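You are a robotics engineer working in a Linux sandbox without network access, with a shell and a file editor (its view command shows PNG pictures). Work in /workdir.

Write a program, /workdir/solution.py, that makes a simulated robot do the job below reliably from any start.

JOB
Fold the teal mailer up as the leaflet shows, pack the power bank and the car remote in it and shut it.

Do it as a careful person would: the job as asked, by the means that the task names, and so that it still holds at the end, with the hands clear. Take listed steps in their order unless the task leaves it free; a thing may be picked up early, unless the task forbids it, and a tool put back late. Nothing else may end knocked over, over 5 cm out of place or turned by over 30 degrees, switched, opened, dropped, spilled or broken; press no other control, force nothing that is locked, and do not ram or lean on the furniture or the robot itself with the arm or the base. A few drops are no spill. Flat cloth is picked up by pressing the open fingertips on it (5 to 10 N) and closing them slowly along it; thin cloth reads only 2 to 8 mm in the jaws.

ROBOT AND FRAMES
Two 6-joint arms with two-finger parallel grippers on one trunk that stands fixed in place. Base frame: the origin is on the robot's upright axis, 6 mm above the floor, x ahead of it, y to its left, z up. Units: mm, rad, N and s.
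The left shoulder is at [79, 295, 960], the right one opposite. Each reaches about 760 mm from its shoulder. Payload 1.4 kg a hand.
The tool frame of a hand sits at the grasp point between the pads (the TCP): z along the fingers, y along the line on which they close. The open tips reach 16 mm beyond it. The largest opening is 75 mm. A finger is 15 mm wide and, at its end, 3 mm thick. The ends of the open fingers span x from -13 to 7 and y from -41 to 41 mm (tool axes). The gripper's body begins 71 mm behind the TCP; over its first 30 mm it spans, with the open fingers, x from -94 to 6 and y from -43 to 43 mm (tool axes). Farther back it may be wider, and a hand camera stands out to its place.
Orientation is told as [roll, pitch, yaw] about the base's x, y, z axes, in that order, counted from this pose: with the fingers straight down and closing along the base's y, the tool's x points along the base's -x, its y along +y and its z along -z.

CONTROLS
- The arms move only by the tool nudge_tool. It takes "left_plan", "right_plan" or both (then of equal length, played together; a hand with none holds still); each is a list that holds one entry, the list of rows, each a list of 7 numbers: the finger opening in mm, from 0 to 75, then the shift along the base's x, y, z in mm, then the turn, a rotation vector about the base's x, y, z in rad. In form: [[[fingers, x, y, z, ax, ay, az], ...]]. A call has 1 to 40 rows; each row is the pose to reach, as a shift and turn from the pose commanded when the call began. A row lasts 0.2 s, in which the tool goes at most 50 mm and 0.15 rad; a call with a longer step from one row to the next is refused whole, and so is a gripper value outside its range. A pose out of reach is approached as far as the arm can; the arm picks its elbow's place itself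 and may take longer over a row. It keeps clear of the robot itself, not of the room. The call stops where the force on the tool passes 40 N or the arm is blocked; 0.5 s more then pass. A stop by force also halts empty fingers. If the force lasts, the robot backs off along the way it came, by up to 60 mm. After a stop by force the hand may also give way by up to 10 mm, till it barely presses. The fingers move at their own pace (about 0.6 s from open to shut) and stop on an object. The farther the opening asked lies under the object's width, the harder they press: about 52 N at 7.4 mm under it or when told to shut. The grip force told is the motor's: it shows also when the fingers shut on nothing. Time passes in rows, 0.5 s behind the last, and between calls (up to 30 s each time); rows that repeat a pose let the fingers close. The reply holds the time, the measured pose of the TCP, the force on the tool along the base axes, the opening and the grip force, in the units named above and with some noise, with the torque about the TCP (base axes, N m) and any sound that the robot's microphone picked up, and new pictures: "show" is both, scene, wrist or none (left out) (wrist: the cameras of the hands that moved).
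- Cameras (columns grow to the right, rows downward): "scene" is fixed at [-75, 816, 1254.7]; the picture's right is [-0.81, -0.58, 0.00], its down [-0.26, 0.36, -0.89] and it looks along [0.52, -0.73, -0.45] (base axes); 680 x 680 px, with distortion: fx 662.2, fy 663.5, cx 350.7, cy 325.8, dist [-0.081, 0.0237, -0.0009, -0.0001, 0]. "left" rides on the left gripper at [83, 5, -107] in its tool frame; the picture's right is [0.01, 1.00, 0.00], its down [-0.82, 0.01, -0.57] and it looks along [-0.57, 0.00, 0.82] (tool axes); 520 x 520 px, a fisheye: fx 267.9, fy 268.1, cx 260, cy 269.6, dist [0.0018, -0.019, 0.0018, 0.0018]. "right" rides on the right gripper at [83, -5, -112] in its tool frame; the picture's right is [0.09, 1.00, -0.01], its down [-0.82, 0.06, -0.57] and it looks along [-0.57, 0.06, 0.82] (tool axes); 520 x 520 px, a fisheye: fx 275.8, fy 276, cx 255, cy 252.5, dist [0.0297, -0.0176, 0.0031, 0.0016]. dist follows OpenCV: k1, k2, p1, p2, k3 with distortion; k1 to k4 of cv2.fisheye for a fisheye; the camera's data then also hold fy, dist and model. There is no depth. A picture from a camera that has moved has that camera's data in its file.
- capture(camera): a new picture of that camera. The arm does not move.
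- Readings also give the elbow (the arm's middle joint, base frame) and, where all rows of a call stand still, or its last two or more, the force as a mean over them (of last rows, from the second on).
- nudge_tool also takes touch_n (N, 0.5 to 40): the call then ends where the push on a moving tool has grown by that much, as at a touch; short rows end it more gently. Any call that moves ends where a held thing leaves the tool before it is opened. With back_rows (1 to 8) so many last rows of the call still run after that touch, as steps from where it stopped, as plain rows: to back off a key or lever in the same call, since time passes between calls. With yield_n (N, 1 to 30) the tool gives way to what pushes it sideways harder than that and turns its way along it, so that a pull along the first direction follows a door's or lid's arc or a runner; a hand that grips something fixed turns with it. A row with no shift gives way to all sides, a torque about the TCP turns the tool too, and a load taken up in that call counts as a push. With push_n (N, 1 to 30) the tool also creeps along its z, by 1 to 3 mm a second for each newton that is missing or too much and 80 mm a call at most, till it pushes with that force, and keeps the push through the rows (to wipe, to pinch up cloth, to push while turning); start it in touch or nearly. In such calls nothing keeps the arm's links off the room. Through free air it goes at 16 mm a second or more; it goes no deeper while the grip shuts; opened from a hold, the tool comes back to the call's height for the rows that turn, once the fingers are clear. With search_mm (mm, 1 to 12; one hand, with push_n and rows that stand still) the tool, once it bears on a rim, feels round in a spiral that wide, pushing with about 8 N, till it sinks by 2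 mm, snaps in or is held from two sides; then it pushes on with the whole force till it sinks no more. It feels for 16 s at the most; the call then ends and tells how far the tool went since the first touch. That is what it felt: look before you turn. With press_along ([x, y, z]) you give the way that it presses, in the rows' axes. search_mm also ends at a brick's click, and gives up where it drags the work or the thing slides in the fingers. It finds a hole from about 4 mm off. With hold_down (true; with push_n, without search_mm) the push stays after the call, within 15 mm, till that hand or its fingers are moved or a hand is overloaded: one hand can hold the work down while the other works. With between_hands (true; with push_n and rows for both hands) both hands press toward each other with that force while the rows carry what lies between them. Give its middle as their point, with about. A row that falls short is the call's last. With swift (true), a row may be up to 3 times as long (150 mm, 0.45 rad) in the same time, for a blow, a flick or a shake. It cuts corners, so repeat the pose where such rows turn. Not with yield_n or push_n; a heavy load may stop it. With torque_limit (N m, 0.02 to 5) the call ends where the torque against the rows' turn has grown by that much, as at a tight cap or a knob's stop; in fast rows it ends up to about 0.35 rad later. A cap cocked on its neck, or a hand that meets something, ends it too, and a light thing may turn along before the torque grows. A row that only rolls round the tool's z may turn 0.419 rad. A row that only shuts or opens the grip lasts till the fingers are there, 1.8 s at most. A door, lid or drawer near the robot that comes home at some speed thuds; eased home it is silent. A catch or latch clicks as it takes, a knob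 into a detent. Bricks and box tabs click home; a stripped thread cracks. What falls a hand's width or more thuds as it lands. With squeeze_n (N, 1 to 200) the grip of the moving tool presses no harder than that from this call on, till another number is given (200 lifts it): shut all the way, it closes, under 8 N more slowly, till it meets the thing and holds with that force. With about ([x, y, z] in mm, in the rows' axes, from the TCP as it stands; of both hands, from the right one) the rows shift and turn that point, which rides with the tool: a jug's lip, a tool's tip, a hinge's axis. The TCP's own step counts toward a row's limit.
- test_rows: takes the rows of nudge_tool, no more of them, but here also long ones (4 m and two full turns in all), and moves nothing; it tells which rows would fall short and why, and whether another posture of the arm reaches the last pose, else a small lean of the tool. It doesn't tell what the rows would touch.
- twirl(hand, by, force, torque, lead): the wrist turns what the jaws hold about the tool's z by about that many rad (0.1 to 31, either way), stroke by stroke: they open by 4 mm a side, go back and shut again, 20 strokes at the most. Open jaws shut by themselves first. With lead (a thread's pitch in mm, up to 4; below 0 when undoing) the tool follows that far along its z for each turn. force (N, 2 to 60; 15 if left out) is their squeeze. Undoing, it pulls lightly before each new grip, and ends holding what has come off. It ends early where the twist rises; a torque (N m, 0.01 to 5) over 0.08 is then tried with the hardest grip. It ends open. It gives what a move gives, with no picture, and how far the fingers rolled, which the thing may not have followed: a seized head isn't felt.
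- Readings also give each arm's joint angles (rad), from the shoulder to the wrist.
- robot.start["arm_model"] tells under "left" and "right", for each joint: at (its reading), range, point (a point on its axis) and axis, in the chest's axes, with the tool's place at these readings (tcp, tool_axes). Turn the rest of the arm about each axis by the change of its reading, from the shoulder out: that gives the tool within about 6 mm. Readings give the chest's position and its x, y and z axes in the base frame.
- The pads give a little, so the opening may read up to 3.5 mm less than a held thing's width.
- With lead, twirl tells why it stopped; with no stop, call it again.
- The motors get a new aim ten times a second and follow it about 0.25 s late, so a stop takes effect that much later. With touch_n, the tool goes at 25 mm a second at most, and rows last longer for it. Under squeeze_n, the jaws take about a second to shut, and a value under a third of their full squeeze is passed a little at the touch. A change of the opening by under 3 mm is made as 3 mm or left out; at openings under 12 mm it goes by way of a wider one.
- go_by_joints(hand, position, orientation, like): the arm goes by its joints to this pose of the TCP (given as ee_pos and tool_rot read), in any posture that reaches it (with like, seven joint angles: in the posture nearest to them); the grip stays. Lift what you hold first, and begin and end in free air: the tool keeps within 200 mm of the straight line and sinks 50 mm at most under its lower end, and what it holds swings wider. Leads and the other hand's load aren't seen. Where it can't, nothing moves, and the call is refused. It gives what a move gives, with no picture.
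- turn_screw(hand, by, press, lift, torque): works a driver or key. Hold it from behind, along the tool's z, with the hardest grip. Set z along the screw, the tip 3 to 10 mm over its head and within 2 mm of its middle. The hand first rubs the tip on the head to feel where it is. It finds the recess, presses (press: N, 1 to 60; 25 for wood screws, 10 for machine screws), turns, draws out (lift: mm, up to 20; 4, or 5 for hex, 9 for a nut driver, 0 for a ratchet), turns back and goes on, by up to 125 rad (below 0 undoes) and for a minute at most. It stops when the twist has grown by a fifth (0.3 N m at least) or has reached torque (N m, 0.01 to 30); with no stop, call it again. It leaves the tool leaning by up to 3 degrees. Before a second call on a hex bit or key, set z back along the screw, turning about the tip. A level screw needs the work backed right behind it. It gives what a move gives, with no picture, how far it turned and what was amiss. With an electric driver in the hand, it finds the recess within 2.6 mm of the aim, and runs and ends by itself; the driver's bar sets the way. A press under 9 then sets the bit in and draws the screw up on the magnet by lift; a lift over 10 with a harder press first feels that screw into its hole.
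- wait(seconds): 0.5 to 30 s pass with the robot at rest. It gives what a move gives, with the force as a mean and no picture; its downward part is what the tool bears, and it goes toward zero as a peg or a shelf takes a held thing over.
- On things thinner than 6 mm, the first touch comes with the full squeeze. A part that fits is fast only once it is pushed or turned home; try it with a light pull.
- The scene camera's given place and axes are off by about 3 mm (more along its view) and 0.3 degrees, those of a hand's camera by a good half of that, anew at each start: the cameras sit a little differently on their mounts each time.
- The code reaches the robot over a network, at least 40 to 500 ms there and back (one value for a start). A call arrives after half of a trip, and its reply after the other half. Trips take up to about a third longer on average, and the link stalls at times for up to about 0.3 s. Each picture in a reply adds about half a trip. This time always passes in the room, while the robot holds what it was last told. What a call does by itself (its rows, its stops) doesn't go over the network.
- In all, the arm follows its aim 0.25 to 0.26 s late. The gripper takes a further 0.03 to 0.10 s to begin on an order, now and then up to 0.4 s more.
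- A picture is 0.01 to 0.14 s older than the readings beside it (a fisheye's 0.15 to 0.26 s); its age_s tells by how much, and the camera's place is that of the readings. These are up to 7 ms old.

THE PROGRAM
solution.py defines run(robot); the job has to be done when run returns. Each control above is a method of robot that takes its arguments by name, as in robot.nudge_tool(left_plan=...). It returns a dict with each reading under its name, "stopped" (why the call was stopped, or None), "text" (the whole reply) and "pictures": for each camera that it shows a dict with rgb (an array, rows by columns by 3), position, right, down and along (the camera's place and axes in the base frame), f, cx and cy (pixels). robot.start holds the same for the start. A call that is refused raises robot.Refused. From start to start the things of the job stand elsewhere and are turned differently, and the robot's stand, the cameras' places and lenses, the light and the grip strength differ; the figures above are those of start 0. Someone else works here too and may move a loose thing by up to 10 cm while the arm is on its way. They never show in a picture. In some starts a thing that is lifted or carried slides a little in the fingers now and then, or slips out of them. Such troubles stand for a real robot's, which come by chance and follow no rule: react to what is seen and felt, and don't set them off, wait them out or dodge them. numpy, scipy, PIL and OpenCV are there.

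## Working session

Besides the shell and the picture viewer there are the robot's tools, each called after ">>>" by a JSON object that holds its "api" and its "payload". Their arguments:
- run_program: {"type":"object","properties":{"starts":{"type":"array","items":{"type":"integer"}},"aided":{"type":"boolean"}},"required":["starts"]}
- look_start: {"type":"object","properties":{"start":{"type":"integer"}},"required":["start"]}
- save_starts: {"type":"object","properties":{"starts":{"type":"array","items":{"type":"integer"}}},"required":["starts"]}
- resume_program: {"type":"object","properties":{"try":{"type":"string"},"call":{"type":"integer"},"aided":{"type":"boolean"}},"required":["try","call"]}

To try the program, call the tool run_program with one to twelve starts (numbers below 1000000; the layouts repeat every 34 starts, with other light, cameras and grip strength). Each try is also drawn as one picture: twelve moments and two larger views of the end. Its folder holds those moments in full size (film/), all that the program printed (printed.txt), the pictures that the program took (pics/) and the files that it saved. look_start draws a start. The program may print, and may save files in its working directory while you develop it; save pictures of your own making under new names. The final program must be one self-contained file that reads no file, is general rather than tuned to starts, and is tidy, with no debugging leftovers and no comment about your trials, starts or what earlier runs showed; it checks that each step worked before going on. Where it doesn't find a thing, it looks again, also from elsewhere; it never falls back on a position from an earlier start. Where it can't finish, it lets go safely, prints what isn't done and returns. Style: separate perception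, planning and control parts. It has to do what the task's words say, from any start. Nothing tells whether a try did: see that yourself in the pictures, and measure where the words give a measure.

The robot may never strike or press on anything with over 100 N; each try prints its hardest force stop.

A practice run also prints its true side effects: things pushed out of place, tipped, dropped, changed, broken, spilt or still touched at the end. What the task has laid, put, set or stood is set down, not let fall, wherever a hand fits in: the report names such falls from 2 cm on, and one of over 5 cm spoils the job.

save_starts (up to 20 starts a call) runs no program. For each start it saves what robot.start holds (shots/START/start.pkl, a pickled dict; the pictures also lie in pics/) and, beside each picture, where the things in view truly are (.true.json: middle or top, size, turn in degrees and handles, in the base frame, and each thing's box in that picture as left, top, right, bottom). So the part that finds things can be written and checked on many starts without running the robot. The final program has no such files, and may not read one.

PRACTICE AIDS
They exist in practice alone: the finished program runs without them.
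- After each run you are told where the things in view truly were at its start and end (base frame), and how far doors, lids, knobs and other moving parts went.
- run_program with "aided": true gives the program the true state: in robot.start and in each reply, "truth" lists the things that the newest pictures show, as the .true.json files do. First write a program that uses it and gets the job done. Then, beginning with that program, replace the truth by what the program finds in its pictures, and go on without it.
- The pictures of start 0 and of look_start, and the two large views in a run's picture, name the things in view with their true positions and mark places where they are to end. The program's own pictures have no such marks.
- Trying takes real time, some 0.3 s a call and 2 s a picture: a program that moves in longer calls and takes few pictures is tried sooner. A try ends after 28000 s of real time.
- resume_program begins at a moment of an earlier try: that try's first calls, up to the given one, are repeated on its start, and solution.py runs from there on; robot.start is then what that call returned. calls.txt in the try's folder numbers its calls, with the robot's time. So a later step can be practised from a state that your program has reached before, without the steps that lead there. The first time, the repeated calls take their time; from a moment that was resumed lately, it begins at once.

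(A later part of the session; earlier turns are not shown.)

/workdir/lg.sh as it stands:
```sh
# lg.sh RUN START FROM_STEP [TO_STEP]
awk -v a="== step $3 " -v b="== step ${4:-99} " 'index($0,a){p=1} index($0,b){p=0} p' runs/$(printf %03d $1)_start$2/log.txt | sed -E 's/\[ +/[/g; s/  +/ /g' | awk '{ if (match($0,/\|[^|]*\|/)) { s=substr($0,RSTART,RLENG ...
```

```bash
cd /workdir && cat src/f_planning.py
```

```text
# ================================================================ planning

class Frame:
    """Axes to plan in. With side -1 they are mirrored in x, and the hands change places."""

    def __init__(self, place, side=1):
        self.place, self.side = place, side
        self.left, self.right = HANDS[::side]
        self.axes = place[:3, :3] @ np.diag([side, 1, 1])

    def way(self, point, turn, on=tip(), opening=None, force=None):
        """The way that puts the tool's point `on` at `point`, where it exerts `force`."""
        tcp = self.axes @ (np.asarray(point, float) - turn @ on) + self.place[:3, 3]
        if force is not None:
            force = self.axes @ np.asarray(force, float)
            force = np.r_[force, np.cross(self.axes @ turn @ on, force)]
        return Way(pose(self.axes @ turn @ np.diag([1, self.side, 1]), tcp), opening, force)

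    def watch(self, point, azimuth, lean, distance, opening=None):
        """The way from which a hand's camera has a point in plain view."""
        return self.way(point, leaning(azimuth, lean), np.array([55, 0, distance]), opening)

    def locate(self, tool, on=tip()):
        return self.axes.T @ (apply(tool, on * [1, self.side, 1]) - self.place[:3, 3])


BASE = Frame(np.eye(4))
CORNER = tip(0, 7)


# ---------------------------------------------------------------- looking around

def rest_way(hand, height):
    return Way(pose(leaning(180), [300, OUTWARD[hand] * 390, height + 200]))


def survey_ways(hand, height):
    """Where a hand looks at its half of the table from."""
    s = OUTWARD[hand]
    return [Way(pose(leaning(180 + s * turn, lean), [x, s * y, height + z]), 75)
            for x, y, z, turn, lean in ((290, 500, 220, 35, 5), (450, 450, 230, 20, 28), (260, 310, 220, 0, 0),
                                        (440, 240, 240, -10, 25), (370, 90, 220, -30, 8))]


def calibration_ways(rig, hand, blank):
    """Poses of widely differing lean and spin from which a hand sees the flat blank."""
    middle = apply(blank, [0, 40, 0])
    azimuth = rig.azimuth(hand, middle)
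    ways = []
    for aside, lean, spin, height, back in (
            (0, 16, 0, 70, 0), (0, 16, 80, 80, 0), (0, 45, 85, 70, 40), (0, 68, 88, 110, 60), (70, 40, 0, 110, 0),
            (75, 40, -75, 80, 40), (0, -18, 0, 90, 100), (0, 30, 0, 130, 130), (0, 62, 0, 130, 90), (-75, 40, 75, 80, 40),
            (-70, 40, 0, 110, 0), (0, 68, -88, 110, 60), (0, 45, -85, 70, 40), (0, 16, -80, 80, 0), (0, 8, 0, 150, 110)):
        turn = leaning(azimuth + aside, lean, spin)
        point = middle + UP * height + turn[:, 0] * [1, 1, 0] * (110 if aside and not spin else 0)
        nearer = (BASE.way(point + rz(azimuth) @ [far, 0, 0], turn) for far in range(back, back + 200, 20))
        ways += [way for way in [next((way for way in nearer if rig.reaches(hand, [way], 0.12)), None)] if way]
    return ways


def blank_watch_way(rig, hand, blank):
    """Where a hand sees the flat blank from and leaves room for the other."""
    point = apply(blank, HUB) + [0, OUTWARD[hand] * 115, 0]
    return BASE.watch(point, rig.azimuth(hand, point), 25, 110, 0)


def crosswise_watch_ways(frame):
    return {frame.left: [frame.watch([0, 170, 40], 145, 25, 130)], frame.right: [frame.watch([0, -60, 20], 220, 30, 140)]}


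def box_watch_way(frame):
    return frame.watch([55, 0, 45], -45, 45, 150)


def floor_watch_way(frame):
    return frame.watch([0, -32, 0], 0, 8, 130)


def lid_watch_way(frame):
    return frame.watch([0, -10, WALL], -20, 66, 190)


def item_watch_way(rig, hand, item):
    return BASE.watch(item.place[:3, 3], rig.azimuth(hand, item.place[:3, 3]), 20, 190, 75)


def aside_way(frame):
    """Where the frame's right hand waits beside the box."""
    return frame.way([230, -40, 150], leaning(-45, 40))


# ---------------------------------------------------------------- the work place
# The walls at the lid's side and opposite are folded with the blank crosswise, the rest with its front to the robot.

HUB = np.array([0, 15, 0.0])


def work_places(table, blank):
    """The side that the lid is turned to, and the mailer's places for the two parts of the folding."""
    middles = corners(np.arange(365, 495, 5), [0], [blank[2, 3]])
    lack = np.maximum(0, 120 - table.room(middles)) ** 2 + np.maximum(0, 235 - table.clearance(middles)) ** 2
    middle = middles[np.argmin(lack + np.abs(middles[:, 0] - 405))]
    side = 1 if blank[0, 0] > 0 else -1
    return side, pose(rz(90 - 90 * side), middle - [0, 55 * side, 0]), pose(rz(-90), np.maximum(middle, [425, 0, 0]))


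def slid(blank, shift, turn):
    """The blank's place after a shift and a turn about its hub."""
    return displaced(blank @ pose(place=HUB), np.r_[shift, UP * np.radians(turn)]) @ pose(place=-HUB)


def slide_between(blank, goal):
    return (apply(goal, HUB) - apply(blank, HUB)) * [1, 1, 0], wrap(bearing(goal[:, 0]) - bearing(blank[:, 0]))


def swept(*places):
    """Points that the flat blank's rim passes on its way through the places."""
    return np.vstack([apply(slid(start, *(whole * part for whole in slide_between(start, end))), BLANK.rim[::6])
                      for start, end in zip(places, places[1:]) for part in np.linspace(0, 1, 7)])


def drag_stroke(rig, table, blank, goal):
    """For each hand, the ways down onto the flat blank and those that drag it some way toward its goal."""
    shift, turn = slide_between(blank, goal)
    shift, turn = shift * min(1.3, 80 / (np.linalg.norm(shift) + 1e-6)), np.clip(turn * 1.3, -60, 60)

    def tracks(shift_share, turn_share):
        return np.array([[apply(blank, HUB) + shift * shift_share * part + rz(turn * turn_share * (part - 0.5)) @ [0, s, 0]
                          for part in np.linspace(0, 1, 7)] for s in (100, -100)])

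    def merit(shares):
        rim = apply(slid(blank, 0.75 * shift * shares[0], 0.7 * turn * shares[1]), BLANK.rim)
        gain = np.linalg.norm(shift) * shares[0] + abs(turn) * shares[1]
        return gain / 5 + min(25, table.room(tracks(*shares).reshape(-1, 3)).min()) + min(15, table.clearance(rim).min()) / 3

    down, drag = {}, {}
    for hand, track in zip(HANDS, tracks(*max(((1, 1), (1, 0.5), (1, 0.1), (0.5, 1), (0.1, 1)), key=merit))):
        lean = leaning(rig.azimuth(hand, track[3]), 11)
        pulls = np.gradient(track, axis=0)
        pulls *= 7 / (np.linalg.norm(pulls, axis=1, keepdims=True) + 0.5)
        down[hand] = [BASE.way(track[0] + UP * z, lean, CORNER, 0) for z in (40, 10)]
        drag[hand] = [BASE.way(point, lean, CORNER, force=DOWN * 11 + pull)
                      for point, pull in [(track[0], 0), *zip(track, pulls)]]
    return down, drag


# ---------------------------------------------------------------- the items

# How an item is taken: the tool's pose in the item's frame, and the hand's lean along the item.
Grasp = namedtuple('Grasp', 'tool lean')

PACKING_LEANS = {BANK: (20, 27, 13, 34, 6), REMOTE: (38, 32, 44)}


def grasp_way(item, grasp, height=0, opening=None):
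    return Way(shifted(item.place @ grasp.tool, UP * height), opening)


def aligned(item, other):
    """The item with its frame turned end for end if that is nearer to the other's."""
    return item._replace(place=item.place @ pose(rz(180 * (item.place[:, 0] @ other.place[:, 0] < 0))))


def wide_opening(item):
    return min(75, item.size[1] + 24)


def hover_way(item, grasp, back):
    return Way(item.place @ grasp.tool @ pose(place=[-0.2 * back, 0, -back]), wide_opening(item))


def choose_grasp(rig, hand, item, for_packing):
    """The best grasp across an item that the hand can reach, or None."""
    leans = PACKING_LEANS[item.name] if for_packing else (25, 35, 15, 45, 5, 55, -8)
    slants = ((0, 0), (4, 0)) if for_packing else ((0, 0), (4, 0), (7, 0), (7, 10), (10, 10), (13, 15))
    for (roll, skew), lean in itertools.product(slants, leans):
        for end, rolled, skewed in itertools.product((0, 180), {roll, -roll}, {skew, -skew}):
            height = 4 - item.size[2] / 2 + max(0, wide_opening(item) / 2 * sin(roll) - 2)
            point = rz(end) @ [np.interp(lean, (8, 38), (8, 1)), 0, height]
            grasp = Grasp(BASE.way(point, rx(rolled) @ leaning(end + skewed, lean), CORNER).pose, lean)
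            if rig.reaches(hand, [grasp_way(item, grasp), hover_way(item, grasp, 35)], 0.04):
                return grasp
    return None


def parking_place(rig, hand, table, item, grasp, busy):
    """The item on free table, away from the busy points, where the hand can set it down and take it again."""
    places = Ground.PLACES[::5, ::5].reshape(-1, 3) + UP * item.place[2, 3]
    places = places[places[:, 1] * OUTWARD[hand] > 100]
    margins = table.room(places) - 70, table.clearance(places) - 130, spatial.KDTree(busy).query(places)[0] - 125
    reach = np.linalg.norm((places - rig.arms[hand].points[0])[:, :2], axis=1)
    costs = (np.minimum(margins, 0) ** 2).sum(axis=0) / 4 + np.linalg.norm(places - item.place[:3, 3], axis=1) + abs(reach - 420)
    end = bearing(grasp.tool[:, 0])
    for place, aside in itertools.product(places[np.argsort(costs)[:80]], (0, 25, -25)):
        parked = item._replace(place=pose(rz(rig.azimuth(hand, place) + aside - end), place))
        if rig.reaches(hand, [grasp_way(parked, grasp, height) for height in (0, 30)]) and choose_grasp(rig, hand, parked, True):
            return parked
    raise Trouble('there is no free place for the ' + item.name)


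def packing_ways(frame, item, grasp, extent):
    """Ways for an item that is to end `extent` from the box's middle: beside the box, down into it, and out again."""
    length, width, height = item.size
    middle = inverse(grasp.tool)[:3, 3] * [1, 0, 1]
    if item.name == BANK:
        def at(dx, y, z, roll=14):
            return frame.way([extent - length / 2 + dx, y - 16 + 0.485 * width - width / 2 * cos(roll),
                              z + (CARD + height) / 2 + width / 2 * sin(roll)], rx(roll) @ leaning(0, grasp.lean), middle)
        return ([at(160, 0, 15), at(150, -10, 72), at(4, -3, 72)], [at(4, 0, 55), at(4, 14, 3), at(0, 14, 1), at(0, 14, 0)],
                [at(0, 8, 25), at(0, -5, 75), at(150, -20, 90)])

    def at(dx, y, z, roll=12):
        return frame.way([extent - width / 2 + dx, y, z + (CARD + height) / 2 + width / 2 * sin(roll)],
                         ry(-roll) @ leaning(270, np.clip(grasp.lean, 35, 41)), middle)
    return ([at(130, -10, 20, 0), at(120, -10, 75, 0), at(-8, -3, 72, 8)], [at(-8, 2, 25), at(0, 2, 3), at(0, 2, 0)],
            [at(-4, 2, 20), at(-8, -10, 80, 8), at(150, -30, 100, 0)])


# ---------------------------------------------------------------- the front and the back wall

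# A panel at the blank's rim: the side it lies on, where to take it, and where its free edge and its crease are.
Flap = namedtuple('Flap', 'name sign x edge crease')
FRONT_FLAP, TUCK_FLAP = Flap('front', -1, -25, LID, BACK), Flap('tuck', 1, 0, TUCK_END, TUCK)


def scoop_way(frame, flap, roll, span, jaws=None, height=0, ahead=0, press=25):
    """The inner one of two fingers `span` apart pins the card behind a flap's crease; rolling lifts the outer one."""
    s = flap.sign
    return frame.way([flap.x, s * (flap.crease - 14.5 + ahead), CARD / 2 + height], rx(s * roll) @ leaning(180, 8),
                     tip(-s * (span / 2 + 1.5), 7), jaws, press * np.array([0, -0.12 * s, -1]))


def sweep_way(frame, s, angle, roll, radius=46, push=0):
    """Shut fingers behind the front (s = -1) or the back wall (s = 1), which stands at `angle`."""
    bent = min(angle, 155)
    return frame.way([-22, s * (BACK + radius * cos(angle)), radius * sin(angle)], rx(-s * roll) @ leaning(180, 5),
                     tip(-3 * s), 0, push * np.array([0, -s * sin(bent), cos(bent)]))


def pin_way(frame, point, roll, height=0, press=0):
    """Shut fingers, which lean to the front by `roll`, over or on a point of the floor."""
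    return frame.way([*point, CARD / 2 + height], rx(roll) @ leaning(180, 10), CORNER, 0, DOWN * press)


# ---------------------------------------------------------------- the ears and the side walls

def hold_way(frame, wall=89, back=0, opening=None, press=0, pull=0, lean=45):
    """The frame's left hand at the front wall, which stands at the angle `wall`."""
    slope = rx(90 - wall)
    return frame.way([-40, FRONT, 0] + slope @ [-0.3 * back, 0, 32 + back], slope @ leaning(180, lean),
                     opening=opening, force=[-pull, 0, -press])


def poke_way(frame, point, azimuth, lean=50, force=None):
    """Shut fingers that come from the right, with a flat side to the back."""
    return frame.way(point, leaning(azimuth, lean, -90), opening=0, force=force)


def swing_way(frame, crease, s, angle, azimuth, radius, push=0, lean=50):
    """Shut fingers behind a flap that has swung by `angle` about an upright crease, to the front (s = 1) or back."""
    along, ahead = np.array([cos(angle), -s * sin(angle), 0]), np.array([-sin(angle), -s * cos(angle), 0])
    return poke_way(frame, crease + along * radius - ahead * 5, azimuth, lean, ahead * push)


def ear_ways(frame, s):
    """Ways to behind the back (s = 1) or the front ear, those that fold it in, and those away from it."""
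    def swing(*rows):
        return [swing_way(frame, [EAR, 54 * s, 16], s, *row) for row in rows]

    if s > 0:
        return ([poke_way(frame, [200, 20, 110], -10), poke_way(frame, [190, 100, 90], -10),
                 poke_way(frame, [165, 100, 55], -10), *swing((-60, -8, 46))],
                swing((-30, -5, 38), (0, -10, 38), (20, -15, 38, 1), (45, -25, 38, 2), (70, -35, 38, 2), (90, -40, 38, 2),
                      (115, -45, 36, 2), (140, -45, 34, 2), (160, -45, 34, 2)),
                [*swing((130, -45, 34), (95, -45, 34), (60, -45, 34)), poke_way(frame, [150, 10, 50], -35)])
    return ([poke_way(frame, [165, -40, 70], -20), poke_way(frame, [160, -105, 30], -20), *swing((-60, -20, 48))],
            swing((-30, -20, 40), (0, -20, 38, 1), (20, -20, 38, 1), (45, -20, 38, 2), (70, -20, 38, 2), (90, -15, 38, 2),
                  (115, -10, 36, 2), (140, -5, 34, 2), (155, 0, 34, 2)),
            [*swing((130, 0, 34), (95, 0, 34), (60, 0, 34)), poke_way(frame, [170, -20, 50], 0)])


def tipped(frame, angle, lift):
    """The frame of the box when it is lifted, and tipped about its left edge."""
    edge = pose(place=[-SIDE * frame.side, 0, 0])
    return Frame(frame.place @ edge @ pose(ry(-angle * frame.side), UP * lift) @ inverse(edge), frame.side)


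def side_way(frame, x, z, roll, span=0, force=None, y=-5, lean=35, jaws=None):
    """The inner one of two fingers `span` apart at a point of the cross section through the right side wall."""
    return frame.way([x, y, z], ry(roll) @ leaning(270, lean), tip(span / 2 + 1.5, 4), span if jaws is None else jaws, force)


def under_side_way(frame, angle, radius, push=0):
    """Shut fingers under the side wall, which stands at `angle`."""
    along, ahead = np.array([cos(angle), 0, sin(angle)]), np.array([-sin(angle), 0, cos(angle)])
    x, _, z = along * radius - ahead * 3
    return side_way(frame, SIDE + x, z, np.interp(angle, (35, 55, 90), (48, 45, 35)), force=ahead * push,
                    lean=np.interp(angle, (15, 35, 75), (10, 15, 35)))


def rolling_ways(frame):
    """The jaws open over the upright side wall; the inner finger bends its top level, then the inner wall down."""
    return [side_way(frame, x, z, roll, span, [across, 0, -down]) for x, z, roll, span, across, down in (
        (86, 76, 35, 10, -5, 1), (78, 70, 35, 20, -6, 4), (73, 64, 35, 28, -4, 8), (72, 59, 35, 28, -2, 11),
        (72, 56, 35, 28, 0, 13), (66, 50, 28, 32, 1, 8), (64, 38, 15, 30, 1, 5), (68, 30, 0, 24, 0, 3),
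        (74, 26, -4, 19, 0, 0), (78, 26, 0, 14, 0, 0))]


# ---------------------------------------------------------------- the lid

def lid_grip_way(frame, back=0, opening=None, press=0):
    """The frame's left hand at the upright lid, across its wing."""
    turn = leaning(180, 70)
    return frame.way([-67, BACK, 115] - turn[:, 2] * back, turn, opening=opening, force=DOWN * press)


def fork_way(frame, x, span, jaws=None):
    """The frame's left hand takes the upright lid and its folded wing between the fingers."""
    return frame.way([x, 56 + span / 8, 93 - 0.2 * x], leaning(180, 78), tip(span / 2 + 1.5), span if jaws is None else jaws)


def wing_ways(frame, end):
    """Ways to behind the right wing of the upright lid, those that fold it to `end`, and those away from it."""
    def swing(*rows):
        return [swing_way(frame, [WING, BACK, 104], 1, *row, lean=72) for row in rows]

    return ([poke_way(frame, [190, 20, 120], -15, 72), poke_way(frame, [170, 82, 104], -10, 72), *swing((-30, -8, 38))],
            swing((0, -10, 38, 1), (20, -15, 38, 3), (45, -25, 38, 3), (70, -35, 38, 3), (90, -40, 38, 3),
                  (115, -45, 36, 3), (140, -50, 35, 3), (end, -55, 35, 3)),
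            [*swing((130, -45, 34), (95, -45, 34), (60, -45, 34)), poke_way(frame, [150, 10, 104], -35, 72)])


def spread_way(frame, x, y):
    """Shut fingers that reach in between the wings from the front."""
    return frame.way([x, y, 112], leaning(-75, 65), opening=0)


def on_lid(lid, along):
    """A point on the middle line of the lid, which has come down by the angle `lid`."""
    return np.array([0, BACK, WALL]) + rx(lid) @ [0, 0, along]


def tuck_way(frame, angle, push=0, x=15, gap=0):
    """The right hand's front finger behind the tuck flap of the upright lid."""
    return frame.way(on_lid(0, TUCK - LID) + rx(angle) @ [x, 3 + gap, 36], leaning(0, 50), tip(24, 7), 45,
                     rx(angle) @ [0, -push, 0])


def wedge_way(frame, lid, tuck, press=None, span=None, x=0, gap=0, lag=10):
    """The left hand's front finger holds the tuck flap at its angle while the rear one lies on the lid."""
    slant = np.interp(lid, (0, 20, 60), (12, 8, 3)) if press is None else 0
    press = 330 / (82 * sin(lid + slant) + 20 * cos(lid + slant)) if press is None else press
    span = (35 * sin(tuck) + 1.5 * (1 - cos(tuck))) / cos(lag) if span is None else span
    return frame.way(on_lid(lid, TUCK - LID) + rx(lid + tuck) @ [x, CARD / 2 + gap, 35],
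                     rx(lid - lag) @ leaning(180, np.interp(lid, (0, 50), (50, 25))), tip(-span / 2, 7), span,
                     rx(-slant) @ DOWN * press)


def shut_way(frame, lid, press=0, roll=0, span=70):
    """The left hand's rear finger on the lid."""
    return frame.way(on_lid(lid, 80) + rx(lid) @ [0, CARD / 2, 0], rx(roll) @ leaning(180, 20), tip(span / 2, 7), span,
                     rx(lid) @ [0, -press, 0])
```

>>> {"api": "run_program", "payload": {"starts": [22,28,5,8], "aided": true}}

```text
start 22: the program ran to its end; ended at 850 s after 447 calls; force stops 0; side effects: none; picture: runs/080_start22/film.png
truly, at the start (base frame, mm): teal mailer middle [383.0, -29.0, 732.0], turned -91.0 degrees; power bank middle [547.0, -272.0, 738.0], turned 104.0 degrees; teal mailer inside top [387.0, -30.0, 734.0], turned -91.0 degrees; car remote middle [282.0, 168.0, 739.0], turned 119.0 degrees; teal mailer left front ear middle [304.0, 79.0, 732.0], turned to -0.0 degrees (shut 90.0, open 0.0); teal mailer left outer wall middle [384.0, 88.0, 732.0], turned to -0.0 degrees (shut 90.0, open 0.0); teal mailer left wall top middle [385.0, 120.0, 732.0], turned to 0.0 degrees (shut 90.0, open 0.0); teal mailer front wall middle [302.0, -29.0, 732.0], turned to 0.0 degrees (shut 90.0, open 0.0); teal mailer left inner wall middle [385.0, 152.0, 732.0], turned to 0.0 degrees (shut 90.0, open 0.0); teal mailer left back ear middle [464.0, 77.0, 732.0], turned to 0.0 degrees (shut 90.0, open 0.0); teal mailer back wall middle [465.0, -30.0, 732.0], turned to -0.0 degrees (shut 90.0, open 0.0); teal mailer right front ear middle [302.0, -136.0, 732.0], turned to -0.0 degrees (shut 90.0, open 0.0); teal mailer right outer wall middle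 [382.0, -147.0, 732.0], turned to -0.0 degrees (shut 90.0, open 0.0); teal mailer left lid wing middle [546.0, 67.0, 732.0], turned to 0.0 degrees (shut 90.0, open 0.0); teal mailer lid middle [545.0, -31.0, 732.0], turned to -0.0 degrees (shut 90.0, open 0.0); teal mailer right back ear middle [462.0, -138.0, 732.0], turned to 0.0 degrees (shut 90.0, open 0.0)
truly, at the end (base frame, mm): teal mailer middle [389.0, -45.0, 732.0], turned -90.0 degrees; power bank middle [399.0, -64.0, 741.0], turned 92.0 degrees; car remote middle [392.0, 8.0, 742.0], turned -180.0 degrees; teal mailer right wall top middle [389.0, -130.0, 791.0], turned to 80.7 degrees (shut 90.0, open 0.0); teal mailer right lid wing middle [387.0, -120.0, 805.0], turned to 96.2 degrees (shut 90.0, open 0.0); teal mailer right front ear middle [359.0, -130.0, 760.0], turned to 89.5 degrees (shut 90.0, open 0.0); teal mailer right outer wall middle [389.0, -134.0, 761.0], turned to 89.6 degrees (shut 90.0, open 0.0); teal mailer right inner wall middle [389.0, -127.0, 763.0], turned to 98.5 degrees (shut 90.0, open 0.0); teal mailer tuck flap middle [351.0, -45.0, 876.0], turned to -31.4 degrees (shut 90.0, open 0.0); teal mailer lid middle [400.0, -45.0, 821.0], turned to 51.3 degrees (shut 90.0, open 0.0); teal mailer front wall middle [336.0, -45.0, 761.0], turned to 89.5 degrees (shut 90.0, open 0.0); teal mailer left wall top middle [389.0, 40.0, 791.0], turned to 80.9 degrees (shut 90.0, open 0.0); teal mailer left lid wing middle [387.0, 31.0, 805.0], turned to 90.8 degrees (shut 90.0, open 0.0); teal mailer back wall middle [441.0, -45.0, 761.0], turned to 91.1 degrees (shut 90.0, open 0.0); teal mailer left outer wall middle [389.0, 43.0, 761.0], turned to 89.6 degrees (shut 90.0, open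 0.0); teal mailer left inner wall middle [389.0, 36.0, 763.0], turned to 98.3 degrees (shut 90.0, open 0.0)
truly, parts that move: teal mailer left front ear turns from 90 (shut) to 0 (open) degrees: -0 at the start, -64.5 to 160.3 on the way, 89.5 at the end; teal mailer left outer wall turns from 90 (shut) to 0 (open) degrees: -0 at the start, -0 to 90.4 on the way, 89.6 at the end; teal mailer left wall top turns from 90 (shut) to 0 (open) degrees: 0 at the start, 0 to 98.4 on the way, 80.9 at the end; teal mailer front wall turns from 90 (shut) to 0 (open) degrees: 0 at the start, 0 to 156.7 on the way, 89.5 at the end; teal mailer left inner wall turns from 90 (shut) to 0 (open) degrees: 0 at the start, 0 to 103.5 on the way, 98.3 at the end; teal mailer left back ear turns from 90 (shut) to 0 (open) degrees: 0 at the start, -49.3 to 161.2 on the way, 89.5 at the end; teal mailer back wall turns from 90 (shut) to 0 (open) degrees: -0 at the start, -0 to 153.6 on the way, 91.1 at the end; teal mailer right front ear turns from 90 (shut) to 0 (open) degrees: -0 at the start, -64.5 to 160.7 on the way, 89.5 at the end

start 28: the program ran to its end; ended at 564 s after 261 calls; force stops 1, the hardest at 50 N; side effects: post box front is still touched; post box right roll is still touched; picture: runs/080_start28/film.png
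truly, at the start (base frame, mm): teal mailer middle [516.0, 54.0, 746.0], turned 47.0 degrees; power bank middle [457.0, 319.0, 752.0], turned 37.0 degrees; teal mailer inside top [513.0, 57.0, 748.0], turned 47.0 degrees; car remote middle [655.0, -404.0, 753.0], turned 133.0 degrees; teal mailer tuck flap middle [343.0, 217.0, 746.0], turned to -0.0 degrees (shut 90.0, open 0.0); teal mailer lid middle [398.0, 165.0, 746.0], turned to -0.0 degrees (shut 90.0, open 0.0); teal mailer right lid wing middle [465.0, 237.0, 746.0], turned to 0.0 degrees (shut 90.0, open 0.0); teal mailer left lid wing middle [331.0, 94.0, 746.0], turned to 0.0 degrees (shut 90.0, open 0.0); teal mailer back wall middle [457.0, 110.0, 746.0], turned to -0.0 degrees (shut 90.0, open 0.0); teal mailer right back ear middle [531.0, 188.0, 746.0], turned to 0.0 degrees (shut 90.0, open 0.0); teal mailer left back ear middle [384.0, 30.0, 746.0], turned to 0.0 degrees (shut 90.0, open 0.0); teal mailer right outer wall middle [597.0, 140.0, 746.0], turned to -0.0 degrees (shut 90.0, open 0.0); teal mailer left outer wall middle [436.0, -31.0, 746.0], turned to -0.0 degrees (shut 90.0, open 0.0); teal mailer right wall top middle [619.0, 164.0, 746.0], turned to 0.0 degrees (shut 90.0, open 0.0); teal mailer left wall top middle [414.0, -55.0, 746.0], turned to 0.0 degrees (shut 90.0, open 0.0); teal mailer right inner wall middle [640.0, 187.0, 746.0], turned to 0.0 degrees (shut 90.0, open 0.0)
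truly, at the end (base frame, mm): teal mailer middle [440.0, 5.0, 746.0], turned -87.0 degrees; power bank middle [456.0, 399.0, 752.0], turned 14.0 degrees; teal mailer inside top [444.0, 5.0, 748.0], turned -87.0 degrees; car remote middle [655.0, -404.0, 753.0], turned 133.0 degrees; teal mailer right wall top middle [445.0, -79.0, 805.0], turned to 87.2 degrees (shut 90.0, open 0.0); teal mailer right inner wall middle [444.0, -48.0, 805.0], turned to 1.3 degrees (shut 90.0, open 0.0); teal mailer front wall middle [387.0, 2.0, 775.0], turned to 89.0 degrees (shut 90.0, open 0.0); teal mailer right outer wall middle [446.0, -83.0, 776.0], turned to 90.5 degrees (shut 90.0, open 0.0); teal mailer right front ear middle [416.0, -81.0, 774.0], turned to 91.7 degrees (shut 90.0, open 0.0); teal mailer left inner wall middle [435.0, 86.0, 777.0], turned to 99.4 degrees (shut 90.0, open 0.0); teal mailer left wall top middle [435.0, 90.0, 805.0], turned to 79.8 degrees (shut 90.0, open 0.0); teal mailer right back ear middle [475.0, -77.0, 774.0], turned to 91.7 degrees (shut 90.0, open 0.0); teal mailer left outer wall middle [435.0, 93.0, 776.0], turned to 89.6 degrees (shut 90.0, open 0.0); teal mailer right lid wing middle [500.0, -90.0, 856.0], turned to -1.2 degrees (shut 90.0, open 0.0); teal mailer lid middle [494.0, 8.0, 855.0], turned to -0.2 degrees (shut 90.0, open 0.0); teal mailer back wall middle [493.0, 8.0, 776.0], turned to 89.4 degrees (shut 90.0, open 0.0)
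truly, parts that move: teal mailer tuck flap turns from 90 (shut) to 0 (open) degrees: -0 at the start, -0 to 40.9 on the way, 13.3 at the end; teal mailer lid turns from 90 (shut) to 0 (open) degrees: -0 at the start, -14.7 to 7.8 on the way, -0.2 at the end; teal mailer right lid wing turns from 90 (shut) to 0 (open) degrees: 0 at the start, -13.2 to 0.1 on the way, -1.2 at the end; teal mailer left lid wing turns from 90 (shut) to 0 (open) degrees: 0 at the start, -13.2 to 3 on the way, 1.4 at the end; teal mailer back wall turns from 90 (shut) to 0 (open) degrees: -0 at the start, -0 to 152.2 on the way, 89.4 at the end; teal mailer right back ear turns from 90 (shut) to 0 (open) degrees: 0 at the start, -44 to 161.1 on the way, 91.7 at the end; teal mailer left back ear turns from 90 (shut) to 0 (open) degrees: 0 at the start, -44 to 160.9 on the way, 89.5 at the end; teal mailer right outer wall turns from 90 (shut) to 0 (open) degrees: -0 at the start, -0 to 90.6 on the way, 90.5 at the end

start 5: the program ran to its end; ended at 141 s after 86 calls; force stops 0; side effects: none; picture: runs/080_start5/film.png
truly, at the start (base frame, mm): teal mailer middle [406.0, 21.0, 742.0], turned -59.0 degrees; power bank middle [459.0, -326.0, 748.0], turned -155.0 degrees; teal mailer inside top [409.0, 23.0, 743.0], turned -59.0 degrees; car remote middle [280.0, 311.0, 748.0], turned 70.0 degrees; teal mailer right front ear middle [393.0, -113.0, 742.0], turned to -0.0 degrees (shut 90.0, open 0.0); teal mailer front wall middle [336.0, -21.0, 742.0], turned to 0.0 degrees (shut 90.0, open 0.0); teal mailer left wall top middle [328.0, 149.0, 742.0], turned to 0.0 degrees (shut 90.0, open 0.0); teal mailer left inner wall middle [311.0, 176.0,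 742.0], turned to 0.0 degrees (shut 90.0, open 0.0); teal mailer left outer wall middle [345.0, 121.0, 742.0], turned to -0.0 degrees (shut 90.0, open 0.0); teal mailer left front ear middle [281.0, 71.0, 742.0], turned to -0.0 degrees (shut 90.0, open 0.0); teal mailer right outer wall middle [467.0, -80.0, 742.0], turned to -0.0 degrees (shut 90.0, open 0.0); teal mailer right wall top middle [484.0, -107.0, 742.0], turned to 0.0 degrees (shut 90.0, open 0.0); teal mailer left back ear middle [418.0, 155.0, 742.0], turned to 0.0 degrees (shut 90.0, open 0.0); teal mailer right inner wall middle [500.0, -134.0, 742.0], turned to 0.0 degrees (shut 90.0, open 0.0); teal mailer right back ear middle [530.0, -30.0, 742.0], turned to 0.0 degrees (shut 90.0, open 0.0); teal mailer back wall middle [476.0, 63.0, 742.0], turned to -0.0 degrees (shut 90.0, open 0.0)
truly, at the end (base frame, mm): teal mailer middle [406.0, 21.0, 742.0], turned -59.0 degrees; power bank middle [459.0, -326.0, 748.0], turned -155.0 degrees; teal mailer inside top [409.0, 23.0, 743.0], turned -59.0 degrees; car remote middle [280.0, 311.0, 748.0], turned 70.0 degrees; teal mailer left inner wall middle [311.0, 176.0, 742.0], turned to 0.0 degrees (shut 90.0, open 0.0); teal mailer left wall top middle [328.0, 149.0, 742.0], turned to 0.0 degrees (shut 90.0, open 0.0); teal mailer left back ear middle [418.0, 155.0, 742.0], turned to 0.0 degrees (shut 90.0, open 0.0); teal mailer left outer wall middle [345.0, 121.0, 742.0], turned to -0.0 degrees (shut 90.0, open 0.0); teal mailer left lid wing middle [493.0, 189.0, 742.0], turned to 0.0 degrees (shut 90.0, open 0.0); teal mailer right front ear middle [393.0, -113.0, 742.0], turned to -0.0 degrees (shut 90.0, open 0.0); teal mailer left front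 ear middle [281.0, 71.0, 742.0], turned to -0.0 degrees (shut 90.0, open 0.0); teal mailer right inner wall middle [500.0, -134.0, 742.0], turned to 0.0 degrees (shut 90.0, open 0.0); teal mailer right wall top middle [484.0, -107.0, 742.0], turned to 0.0 degrees (shut 90.0, open 0.0); teal mailer right outer wall middle [467.0, -80.0, 742.0], turned to -0.0 degrees (shut 90.0, open 0.0); teal mailer back wall middle [476.0, 63.0, 742.0], turned to -0.0 degrees (shut 90.0, open 0.0); teal mailer front wall middle [336.0, -21.0, 742.0], turned to 0.0 degrees (shut 90.0, open 0.0)
truly, parts that move: teal mailer right front ear turns from 90 (shut) to 0 (open) degrees: -0 at the start, -0 to -0 on the way, -0 at the end; teal mailer front wall turns from 90 (shut) to 0 (open) degrees: 0 at the start, 0 to 0 on the way, 0 at the end; teal mailer left wall top turns from 90 (shut) to 0 (open) degrees: 0 at the start, 0 to 0 on the way, 0 at the end; teal mailer left inner wall turns from 90 (shut) to 0 (open) degrees: 0 at the start, 0 to 0 on the way, 0 at the end; teal mailer left outer wall turns from 90 (shut) to 0 (open) degrees: -0 at the start, -0 to -0 on the way, -0 at the end; teal mailer left front ear turns from 90 (shut) to 0 (open) degrees: -0 at the start, -0 to -0 on the way, -0 at the end; teal mailer right outer wall turns from 90 (shut) to 0 (open) degrees: -0 at the start, -0 to -0 on the way, -0 at the end; teal mailer right wall top turns from 90 (shut) to 0 (open) degrees: 0 at the start, 0 to 0 on the way, 0 at the end

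start 8: the program ran to its end; ended at 488 s after 217 calls; force stops 1, the hardest at 47 N; side effects: post box front is still touched; post box right roll is still touched; post box right inner is still touched; picture: runs/080_start8/film.png
truly, at the start (base frame, mm): teal mailer middle [445.0, -78.0, 734.0], turned 140.0 degrees; power bank middle [525.0, 120.0, 740.0], turned 105.0 degrees; teal mailer inside top [442.0, -81.0, 735.0], turned 140.0 degrees; car remote middle [231.0, -407.0, 740.0], turned -144.0 degrees; teal mailer left lid wing middle [415.0, -265.0, 734.0], turned to 0.0 degrees (shut 90.0, open 0.0); teal mailer tuck flap middle [291.0, -259.0, 734.0], turned to -0.0 degrees (shut 90.0, open 0.0); teal mailer lid middle [340.0, -201.0, 734.0], turned to -0.0 degrees (shut 90.0, open 0.0); teal mailer left back ear middle [475.0, -209.0, 734.0], turned to 0.0 degrees (shut 90.0, open 0.0); teal mailer back wall middle [392.0, -140.0, 734.0], turned to -0.0 degrees (shut 90.0, open 0.0); teal mailer right lid wing middle [265.0, -138.0, 734.0], turned to 0.0 degrees (shut 90.0, open 0.0); teal mailer left outer wall middle [534.0, -154.0, 734.0], turned to -0.0 degrees (shut 90.0, open 0.0); teal mailer left wall top middle [559.0, -175.0, 734.0], turned to 0.0 degrees (shut 90.0, open 0.0); teal mailer left inner wall middle [583.0, -196.0, 734.0], turned to 0.0 degrees (shut 90.0, open 0.0); teal mailer right back ear middle [311.0, -69.0, 734.0], turned to 0.0 degrees (shut 90.0, open 0.0); teal mailer left front ear middle [579.0, -87.0, 734.0], turned to -0.0 degrees (shut 90.0, open 0.0); teal mailer right outer wall middle [355.0, -2.0, 734.0], turned to -0.0 degrees (shut 90.0, open 0.0)
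truly, at the end (base frame, mm): teal mailer middle [440.0, 10.0, 734.0], turned -86.0 degrees; power bank middle [477.0, 339.0, 740.0], turned -175.0 degrees; teal mailer inside top [444.0, 10.0, 735.0], turned -86.0 degrees; car remote middle [231.0, -407.0, 740.0], turned -144.0 degrees; teal mailer right wall top middle [446.0, -74.0, 792.0], turned to 93.5 degrees (shut 90.0, open 0.0); teal mailer right inner wall middle [444.0, -42.0, 789.0], turned to 1.4 degrees (shut 90.0, open 0.0); teal mailer left front ear middle [404.0, 94.0, 762.0], turned to 87.7 degrees (shut 90.0, open 0.0); teal mailer front wall middle [387.0, 7.0, 763.0], turned to 88.7 degrees (shut 90.0, open 0.0); teal mailer right outer wall middle [446.0, -78.0, 763.0], turned to 90.4 degrees (shut 90.0, open 0.0); teal mailer right front ear middle [416.0, -76.0, 762.0], turned to 90.6 degrees (shut 90.0, open 0.0); teal mailer right back ear middle [476.0, -72.0, 761.0], turned to 90.5 degrees (shut 90.0, open 0.0); teal mailer right lid wing middle [500.0, -84.0, 843.0], turned to -0.6 degrees (shut 90.0, open 0.0); teal mailer left back ear middle [464.0, 97.0, 762.0], turned to 88.8 degrees (shut 90.0, open 0.0); teal mailer left outer wall middle [432.0, 127.0, 734.0], turned to 0.7 degrees (shut 90.0, open 0.0); teal mailer lid middle [493.0, 14.0, 843.0], turned to -1.0 degrees (shut 90.0, open 0.0); teal mailer back wall middle [493.0, 14.0, 763.0], turned to 90.2 degrees (shut 90.0, open 0.0)
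truly, parts that move: teal mailer left lid wing turns from 90 (shut) to 0 (open) degrees: 0 at the start, -15.7 to 0.1 on the way, -3.1 at the end; teal mailer tuck flap turns from 90 (shut) to 0 (open) degrees: -0 at the start, -0 to 42.7 on the way, 12.3 at the end; teal mailer lid turns from 90 (shut) to 0 (open) degrees: -0 at the start, -15.8 to 7.9 on the way, -1 at the end; teal mailer left back ear turns from 90 (shut) to 0 (open) degrees: 0 at the start, -47.9 to 165.5 on the way, 88.8 at the end; teal mailer back wall turns from 90 (shut) to 0 (open) degrees: -0 at the start, -0 to 153.4 on the way, 90.2 at the end; teal mailer right lid wing turns from 90 (shut) to 0 (open) degrees: 0 at the start, -15.7 to 3 on the way, -0.6 at the end; teal mailer left outer wall turns from 90 (shut) to 0 (open) degrees: -0 at the start, -0 to 4.9 on the way, 0.7 at the end; teal mailer left wall top turns from 90 (shut) to 0 (open) degrees: 0 at the start, 0 to 0.3 on the way, 0.3 at the end
```

```bash
cd /workdir; for s in 28 8; do echo "#### $s"; bash lg.sh 80 $s 6 | grep -n "roll_side\|latch\|FAILED\|> " | tail -22 | cut -c1-200; done; echo "### 5"; bash lg.sh 80 5 0 | tail -12 | cut -c1-220
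```

```text
#### 28
40: > 226 stopped in row 2 (left hand): the held thing left the tool; the commanded pose is now the measured one
41:227 roll_side+9 l e[2 1 1] F[0 1 3] o14/2 |434 -4 y-92|lt=73 li=100
42:228 latch+4 l e[0 1 0] F[0 -1 1] o9/33 |434 -3 y-92|lt=69 li=111 tab 81.9 1.5
43:229 latch+5 l e[-3 -2 -1] F[-2 -2 7] o9/57 r e[5 0 -2] F[-4 1 8] o2/57 |433 -3 y-91|lt=71 li=110 tab 81.9 1.2
44: > 230 heard: click, click
45:230 latch+7 l e[-4 -3 -2] F[5 1 2] o13/2 |433 -2 y-91|lt=80 li=100 tab 81.9 0.2
46:231 latch+8 l e[-4 -4 -2] F[4 0 4] o13/2  tab 81.9 0.2
47:232 latch+9 l e[-4 -4 -4] F[2 1 3] o9/57 |433 -2 y-90| tab 82.0 0.2
48:233 roll_side+11 l e[-1 0 0] F[1 1 0] o20/0 |432 -2 y-90|
49:234 roll_side+12 l e[0 0 -1] F[2 3 -2] o26/0 
50:235 roll_side+15 l e[0 0 -1] F[0 0 0] o26/0 
69:254 roll_side+6 r e[1 -1 -1] F[1 3 -1] o0/44 rbe=86 ro=43
70:255 roll_side+7 r e[-1 -1 0] F[2 -2 0] o0/44 rbe=90 ro=90 rfe=90
71:256 roll_side+9 r e[-7 0 6] F[2 -1 4] o10/0 rt=22 ri=12
72:257 roll_side+9 r e[-8 -1 7] F[4 -1 7] o20/0 rt=46 ri=8
73:258 roll_side+9 r e[-10 3 14] F[8 -7 21] o27/0 |435 2 y-88|rbe=92 rt=56 ri=2 rfe=92
74:259 roll_side+9 r e[-10 4 13] F[7 -7 23] o27/0 rbe=93 rt=95 rfe=93
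75:260 roll_side+9 r e[-9 3 12] F[3 -5 23] o27/0 
76: > 261 stops so far: 1, the hardest at 50 N
77: > 261 stopped in row 4 (right hand): the force on the tool passed its limit at 50 N (the readings are from after the stop); the commanded pose is now the measured one
78:261 roll_side+9 r e[-17 17 29] F[2 -4 6] o32/0 |440 5 y-87|rt=87
79:== FAILED Halted stopped in row 4 (right hand): the force on the tool passed its limit at 50 N (the readings are from after the stop); the commanded pose is now the measured one
#### 8
29:209 roll_side+6 r e[0 -1 2] F[2 2 -1] o0/42 
30:210 roll_side+7 r e[-2 0 1] F[1 -2 0] o0/42 back=90 rbe=90 ro=90 rfe=90 rt=4
31:211 roll_side+9 r e[-9 1 7] F[2 0 4] o10/0 ri=12 rt=20
32:212 roll_side+9 r e[-10 0 7] F[2 0 5] o20/1 rt=41
33:213 roll_side+9 r e[-12 0 11] F[5 -5 16] o28/0 rbe=91 ri=2 rt=99
34:214 roll_side+9 r e[-12 0 13] F[6 -7 24] o27/0 
35:215 roll_side+9 r e[-11 -1 11] F[8 -12 31] o27/0 
36:216 roll_side+9 r e[-13 6 16] F[10 -13 33] o31/0 |433 7 y-88|rfe=92
37: > 217 stops so far: 1, the hardest at 47 N
38: > 217 stopped in row 4 (right hand): the force on the tool passed its limit at 47 N (the readings are from after the stop); the commanded pose is now the measured one
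39:217 roll_side+9 r e[-20 21 32] F[2 -3 8] o32/0 |440 10 y-86|rt=93
40:== FAILED Halted stopped in row 4 (right hand): the force on the tool passed its limit at 47 N (the readings are from after the stop); the commanded pose is now the measured one
### 5
79 survey+11 r e[-2 -1 -3] F[-1 -1 -1] o75/0 
80 find_blank+5 l e[1 0 -1] F[-1 0 0] o0/43 r e[-1 3 -1] F[0 -2 0] o0/40 
 ITEM power bank [454.2 -325.4] -155 [88.5 51.9] ([459.0, -326.0, 748.0], -155.0, [89.0, 52.0, 16.0], 0)
 ITEM car remote [828.6 710.7] 174 [76.2 38.1] ([280.0, 311.0, 748.0], 70.0, [75.0, 38.0, 16.0], 0)
== step 1 clear
83 clear_space+3 l e[0 -2 -1] F[0 1 -1] o0/42 r e[0 0 0] F[-2 -1 -1] o0/40 
84 look_again_for+2 r e[-3 0 1] F[-1 -1 0] o75/0 
 ITEM power bank [455. -327.7] -153 [88.5 52. ] ([459.0, -326.0, 748.0], -155.0, [89.0, 52.0, 16.0], 0)
86 clear_space+3 l e[0 -2 -2] F[1 0 1] o0/43 r e[1 3 0] F[0 0 0] o75/0 
86 look_again_for+2 l e[-1 -612 -7] F[1 0 1] o0/43 
== FAILED Halted [817. 704. 949.] is out of reach
cpu 10 {'rfe': 0, 'front': 0, 'lt': 0, 'li': 0, 'lo': 0, 'lfe': 0, 'ro': 0, 'rt': 0, 'lbe': 0, 'ri': 0, 'rbe': 0, 'back': 0, 'lw': 0, 'tuck': 0, 'lid': 0, 'rw': 0}
```

```bash
cd /workdir && bash lg.sh 80 22 8 | cut -c1-200
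```

```text
== step 8 pack
353 pack+1 l e[1 0 1] F[1 -3 0] o26/0 r e[0 0 -1] F[-1 -2 -1] o29/0 |419 6 y-87|
354 reach_for+15 l e[0 -1 1] F[0 0 1] o60/0 
 ITEM car remote [458.4 339.3] -174 [71.8 35.9] ([443.0, 347.0, 739.0], -173.0, [73.0, 36.0, 16.0], 0)
356 reach_for+15 l e[0 -2 1] F[1 -1 0] o60/0 
 ITEM car remote [477.1 278.5] -172 [70.4 35.2] ([464.0, 286.0, 739.0], -171.0, [73.0, 36.0, 16.0], 0)
358 reach_for+15 l e[-1 1 -1] F[0 1 -1] o60/0 
 ITEM car remote [477.7 278.3] -172 [71.9 35.9] ([464.0, 286.0, 739.0], -171.0, [73.0, 36.0, 16.0], 0)
360 reach_for+15 l e[-2 0 0] F[0 -1 1] o60/0 
 ITEM car remote [476.7 278. ] -172 [70.8 35.4] ([464.0, 286.0, 739.0], -171.0, [73.0, 36.0, 16.0], 0)
362 pick_up+1 l e[-1 -1 0] F[0 -2 2] o60/0 
363 pick_up+2 l e[-1 0 1] F[-1 0 4] o35/58 
364 pick_up+4 l e[-1 -1 -2] F[0 -1 -3] o35/58 
365 put_in+4 l e[0 -1 0] F[-2 -1 0] o35/58 
366 put_in+5 l e[0 -1 1] F[-1 -1 2] o35/59 
367 put_in+7 l e[-1 -1 -1] F[0 0 0] o41/0 
368 put_in+8 l e[-1 0 -1] F[1 2 0] o41/0 
369 handle+19 l e[-1 0 -1] F[0 -1 -1] o41/0 
370 examine_box+1 r e[3 0 0] F[0 0 0] o29/0 l e[0 0 3] F[0 0 1] o41/0 
 SEEN 0s [426.7 -0.6] -88.3 tuck=6(12)
373 look_into_box+3 l e[-1 1 2] F[1 2 0] o41/0 
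374 look_into_box+4 r e[0 0 0] F[2 -3 0] o29/0 
 COVERED 2856 ('power bank', array([359., 43., 6.]), 81, 0, [92.0, 54.0, 15.0]) ('car remote', array([-49., 2., 10.]), -90, 0, [73.0, 36.0, 16.0])
376 look_into_box+8 r e[1 0 -1] F[0 1 -1] o29/0 
377 look_into_box+9 l e[1 -1 0] F[0 0 0] o41/0 r e[0 -2 -1] F[0 -2 -2] o29/0 
378 reach_for+15 r e[-3 -3 0] F[0 -1 0] o74/0 
 ITEM power bank [480.6 -357.9] 172 [90.3 53. ] ([481.0, -350.0, 738.0], -6.0, [92.0, 54.0, 15.0], 0)
380 reach_for+15 r e[0 -3 0] F[0 0 1] o74/0 
 ITEM power bank [480.3 -358.7] 172 [89.8 52.7] ([481.0, -350.0, 738.0], -6.0, [92.0, 54.0, 15.0], 0)
382 pick_up+1 r e[0 -2 0] F[0 -1 1] o74/0 
383 pick_up+2 r e[0 -1 -1] F[0 0 2] o53/58 
384 pick_up+4 r e[0 -3 -4] F[1 0 0] o53/58 
385 put_in+4 r e[1 -2 0] F[2 -2 -1] o53/58 
386 put_in+5 r e[2 0 0] F[1 -1 2] o53/58 |412 4 y-90|
387 put_in+7 r e[1 1 1] F[1 0 1] o59/0 |409 4 y-90|
388 put_in+8 r e[1 0 0] F[0 1 1] o59/0 
389 handle+19 r e[2 0 -1] F[0 -1 -2] o59/0 
390 examine_box+1 r e[1 0 1] F[1 0 1] o59/0 l e[-1 -2 2] F[0 0 1] o41/0 
 SEEN 0s [416.9 -2.8] -91.7 tuck=7(12)
393 look_into_box+3 l e[-1 0 0] F[-1 1 1] o41/0 
394 look_into_box+4 r e[-1 -2 0] F[2 -3 0] o59/0 
 COVERED 7520 ('power bank', array([18., 12., 9.]), 3, 0, [92.0, 54.0, 15.0]) ('car remote', array([-49., 3., 10.]), -90, 0, [73.0, 36.0, 16.0])
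396 look_into_box+8 r e[3 -1 -2] F[0 2 0] o59/0 
397 look_into_box+9 l e[-1 -1 2] F[1 -1 -1] o41/0 r e[0 -2 -1] F[-1 -2 -1] o59/0 
== step 9 flaps
398 examine_box+1 r e[-1 -2 -1] F[-1 0 0] o59/0 l e[-3 0 -1] F[-1 -1 0] o41/0 
 SEEN 0s [416.7 -2.9] -91.8 tuck=6(12)
401 fold_flaps+4 l e[-2 1 0] F[-2 4 -1] o50/0 
402 fold_flaps+5 l e[0 0 2] F[-1 3 -1] o50/0 
403 fold_flaps+6 l e[-2 0 -2] F[1 0 2] o2/58 lid=0
404 fold_flaps+7 r e[0 -1 -1] F[2 -4 0] o45/0 
405 fold_flaps+8 r e[-9 26 17] F[-1 2 8] o45/0 |408 4 y-91|back=90 lw=1 tuck=38
406 fold_flaps+9 r e[1 -1 -1] F[0 -3 -1] o45/0 |400 1 y-91|lid=-2
407 fold_wing+3 r e[0 -3 -1] F[1 0 0] o0/44 |401 1 y-91|
408 fold_wing+4 r e[23 20 0] F[12 -1 1] o0/44 |407 10 y-90|rw=66
409 fold_wing+5 r e[2 -2 -2] F[0 -1 -1] o0/44 |400 6 y-93|lw=4 ri=98 rw=32
410 fold_flaps+12 r e[3 1 -2] F[2 2 -2] o36/0 |401 6 y-92|rw=54
411 fold_flaps+13 r e[1 -4 -1] F[1 0 0] o20/0 |406 6 y-91|lw=1 rw=155
412 fold_flaps+14 r e[1 -5 -2] F[3 -4 2] o6/58 |405 7 y-91|rw=172
413 fold_flaps+15 l e[-1 1 0] F[0 -1 0] o30/0 |406 7 y-91|
414 fold_flaps+16 l e[-1 0 -1] F[2 -4 0] o30/0 |406 7 y-92|
415 fold_wing+3 l e[-1 -1 0] F[2 -2 1] o0/44 |407 7 y-92|
417 fold_wing+4 l e[-2 3 3] F[0 -2 0] o0/45 |413 7 y-94|lw=155
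418 fold_wing+5 l e[-2 3 -2] F[1 0 -2] o0/45 lw=91
419 fold_flaps+18 r e[1 0 -2] F[0 3 -1] o35/0 |413 8 y-93|rw=134
420 fold_flaps+19 r e[1 0 0] F[-2 -3 1] o35/0 |413 7 y-93|rw=104
421 examine_box+1 r e[0 0 -1] F[0 0 -1] o35/0 l e[-1 0 -1] F[-1 0 -2] o0/45 
 SEEN 0s [420.6 2.4] -94.6 tuck=38(37) lw=91(91) rw=105(104)
424 fold_flaps+24 r e[0 -2 -1] F[1 -2 2] o0/45 
425 fold_flaps+25 r e[0 -1 -2] F[0 1 -1] o0/44 rw=96
426 fold_flaps+26 r e[0 0 -3] F[-1 1 -1] o0/44 
427 examine_box+1 r e[0 -1 -1] F[0 -2 -1] o0/44 l e[-1 0 -1] F[1 -2 0] o0/45 
 SEEN 0s [422.1 0.9] -94.8
== step 10 shut
430 shut+3 r e[1 0 0] F[1 -2 -1] o0/44 
431 shut+4 l e[-1 1 -1] F[1 2 1] o50/0 |417 -20 y-99|
432 shut+5 l e[-9 4 -10] F[0 2 0] o32/0 |411 -20 y-96|lid=1 tuck=29
433 shut+6 l e[-1 -1 -2] F[0 -1 5] o32/1 |390 -45 y-90|lid=57 tuck=32
434 shut+7 l e[-1 11 6] F[-2 -3 11] o71/7 |389 -45 y-90|lid=44 tuck=8
 > 435 stopped in row 4 (left hand): the held thing left the tool; the commanded pose is now the measured one
436 shut+8 l e[-3 0 -5] F[1 3 17] o71/4 lid=89 tuck=-68
437 shut+9 l e[0 -3 -3] F[0 -1 0] o70/0 lid=51 tuck=-31
438 shut+10 l e[0 -2 -3] F[1 2 0] o70/0 
439 shut+11 r e[0 -1 0] F[1 -1 0] o0/45 l e[-1 -2 -2] F[1 -1 1] o70/0 
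 SEEN 0s [395.9 -50.5] -91.0 lid=103(51) tuck=75(-31)
== step 11 end
442 retreat+9 l e[-1 -2 -3] F[0 0 0] o75/0 
443 retreat+9 l e[-2 -1 -2] F[2 -1 -1] o75/0 
444 retreat+9 l e[-1 -3 -1] F[1 0 0] o75/0 
445 retreat+9 r e[0 -1 -1] F[0 1 0] o0/44 
446 retreat+9 r e[-1 -1 -1] F[-1 0 -2] o0/44 
447 retreat+9 r e[-1 0 0] F[0 0 -1] o0/45 
== DONE
cpu 30 {'lfe': 90, 'lo': 90, 'lt': 81, 'front': 90, 'li': 98, 'lbe': 90, 'back': 91, 'rfe': 90, 'ro': 90, 'lw': 91, 'lid': 51, 'rbe': 90, 'ri': 98, 'rt': 81, 'rw': 96, 'tuck': -31}
```

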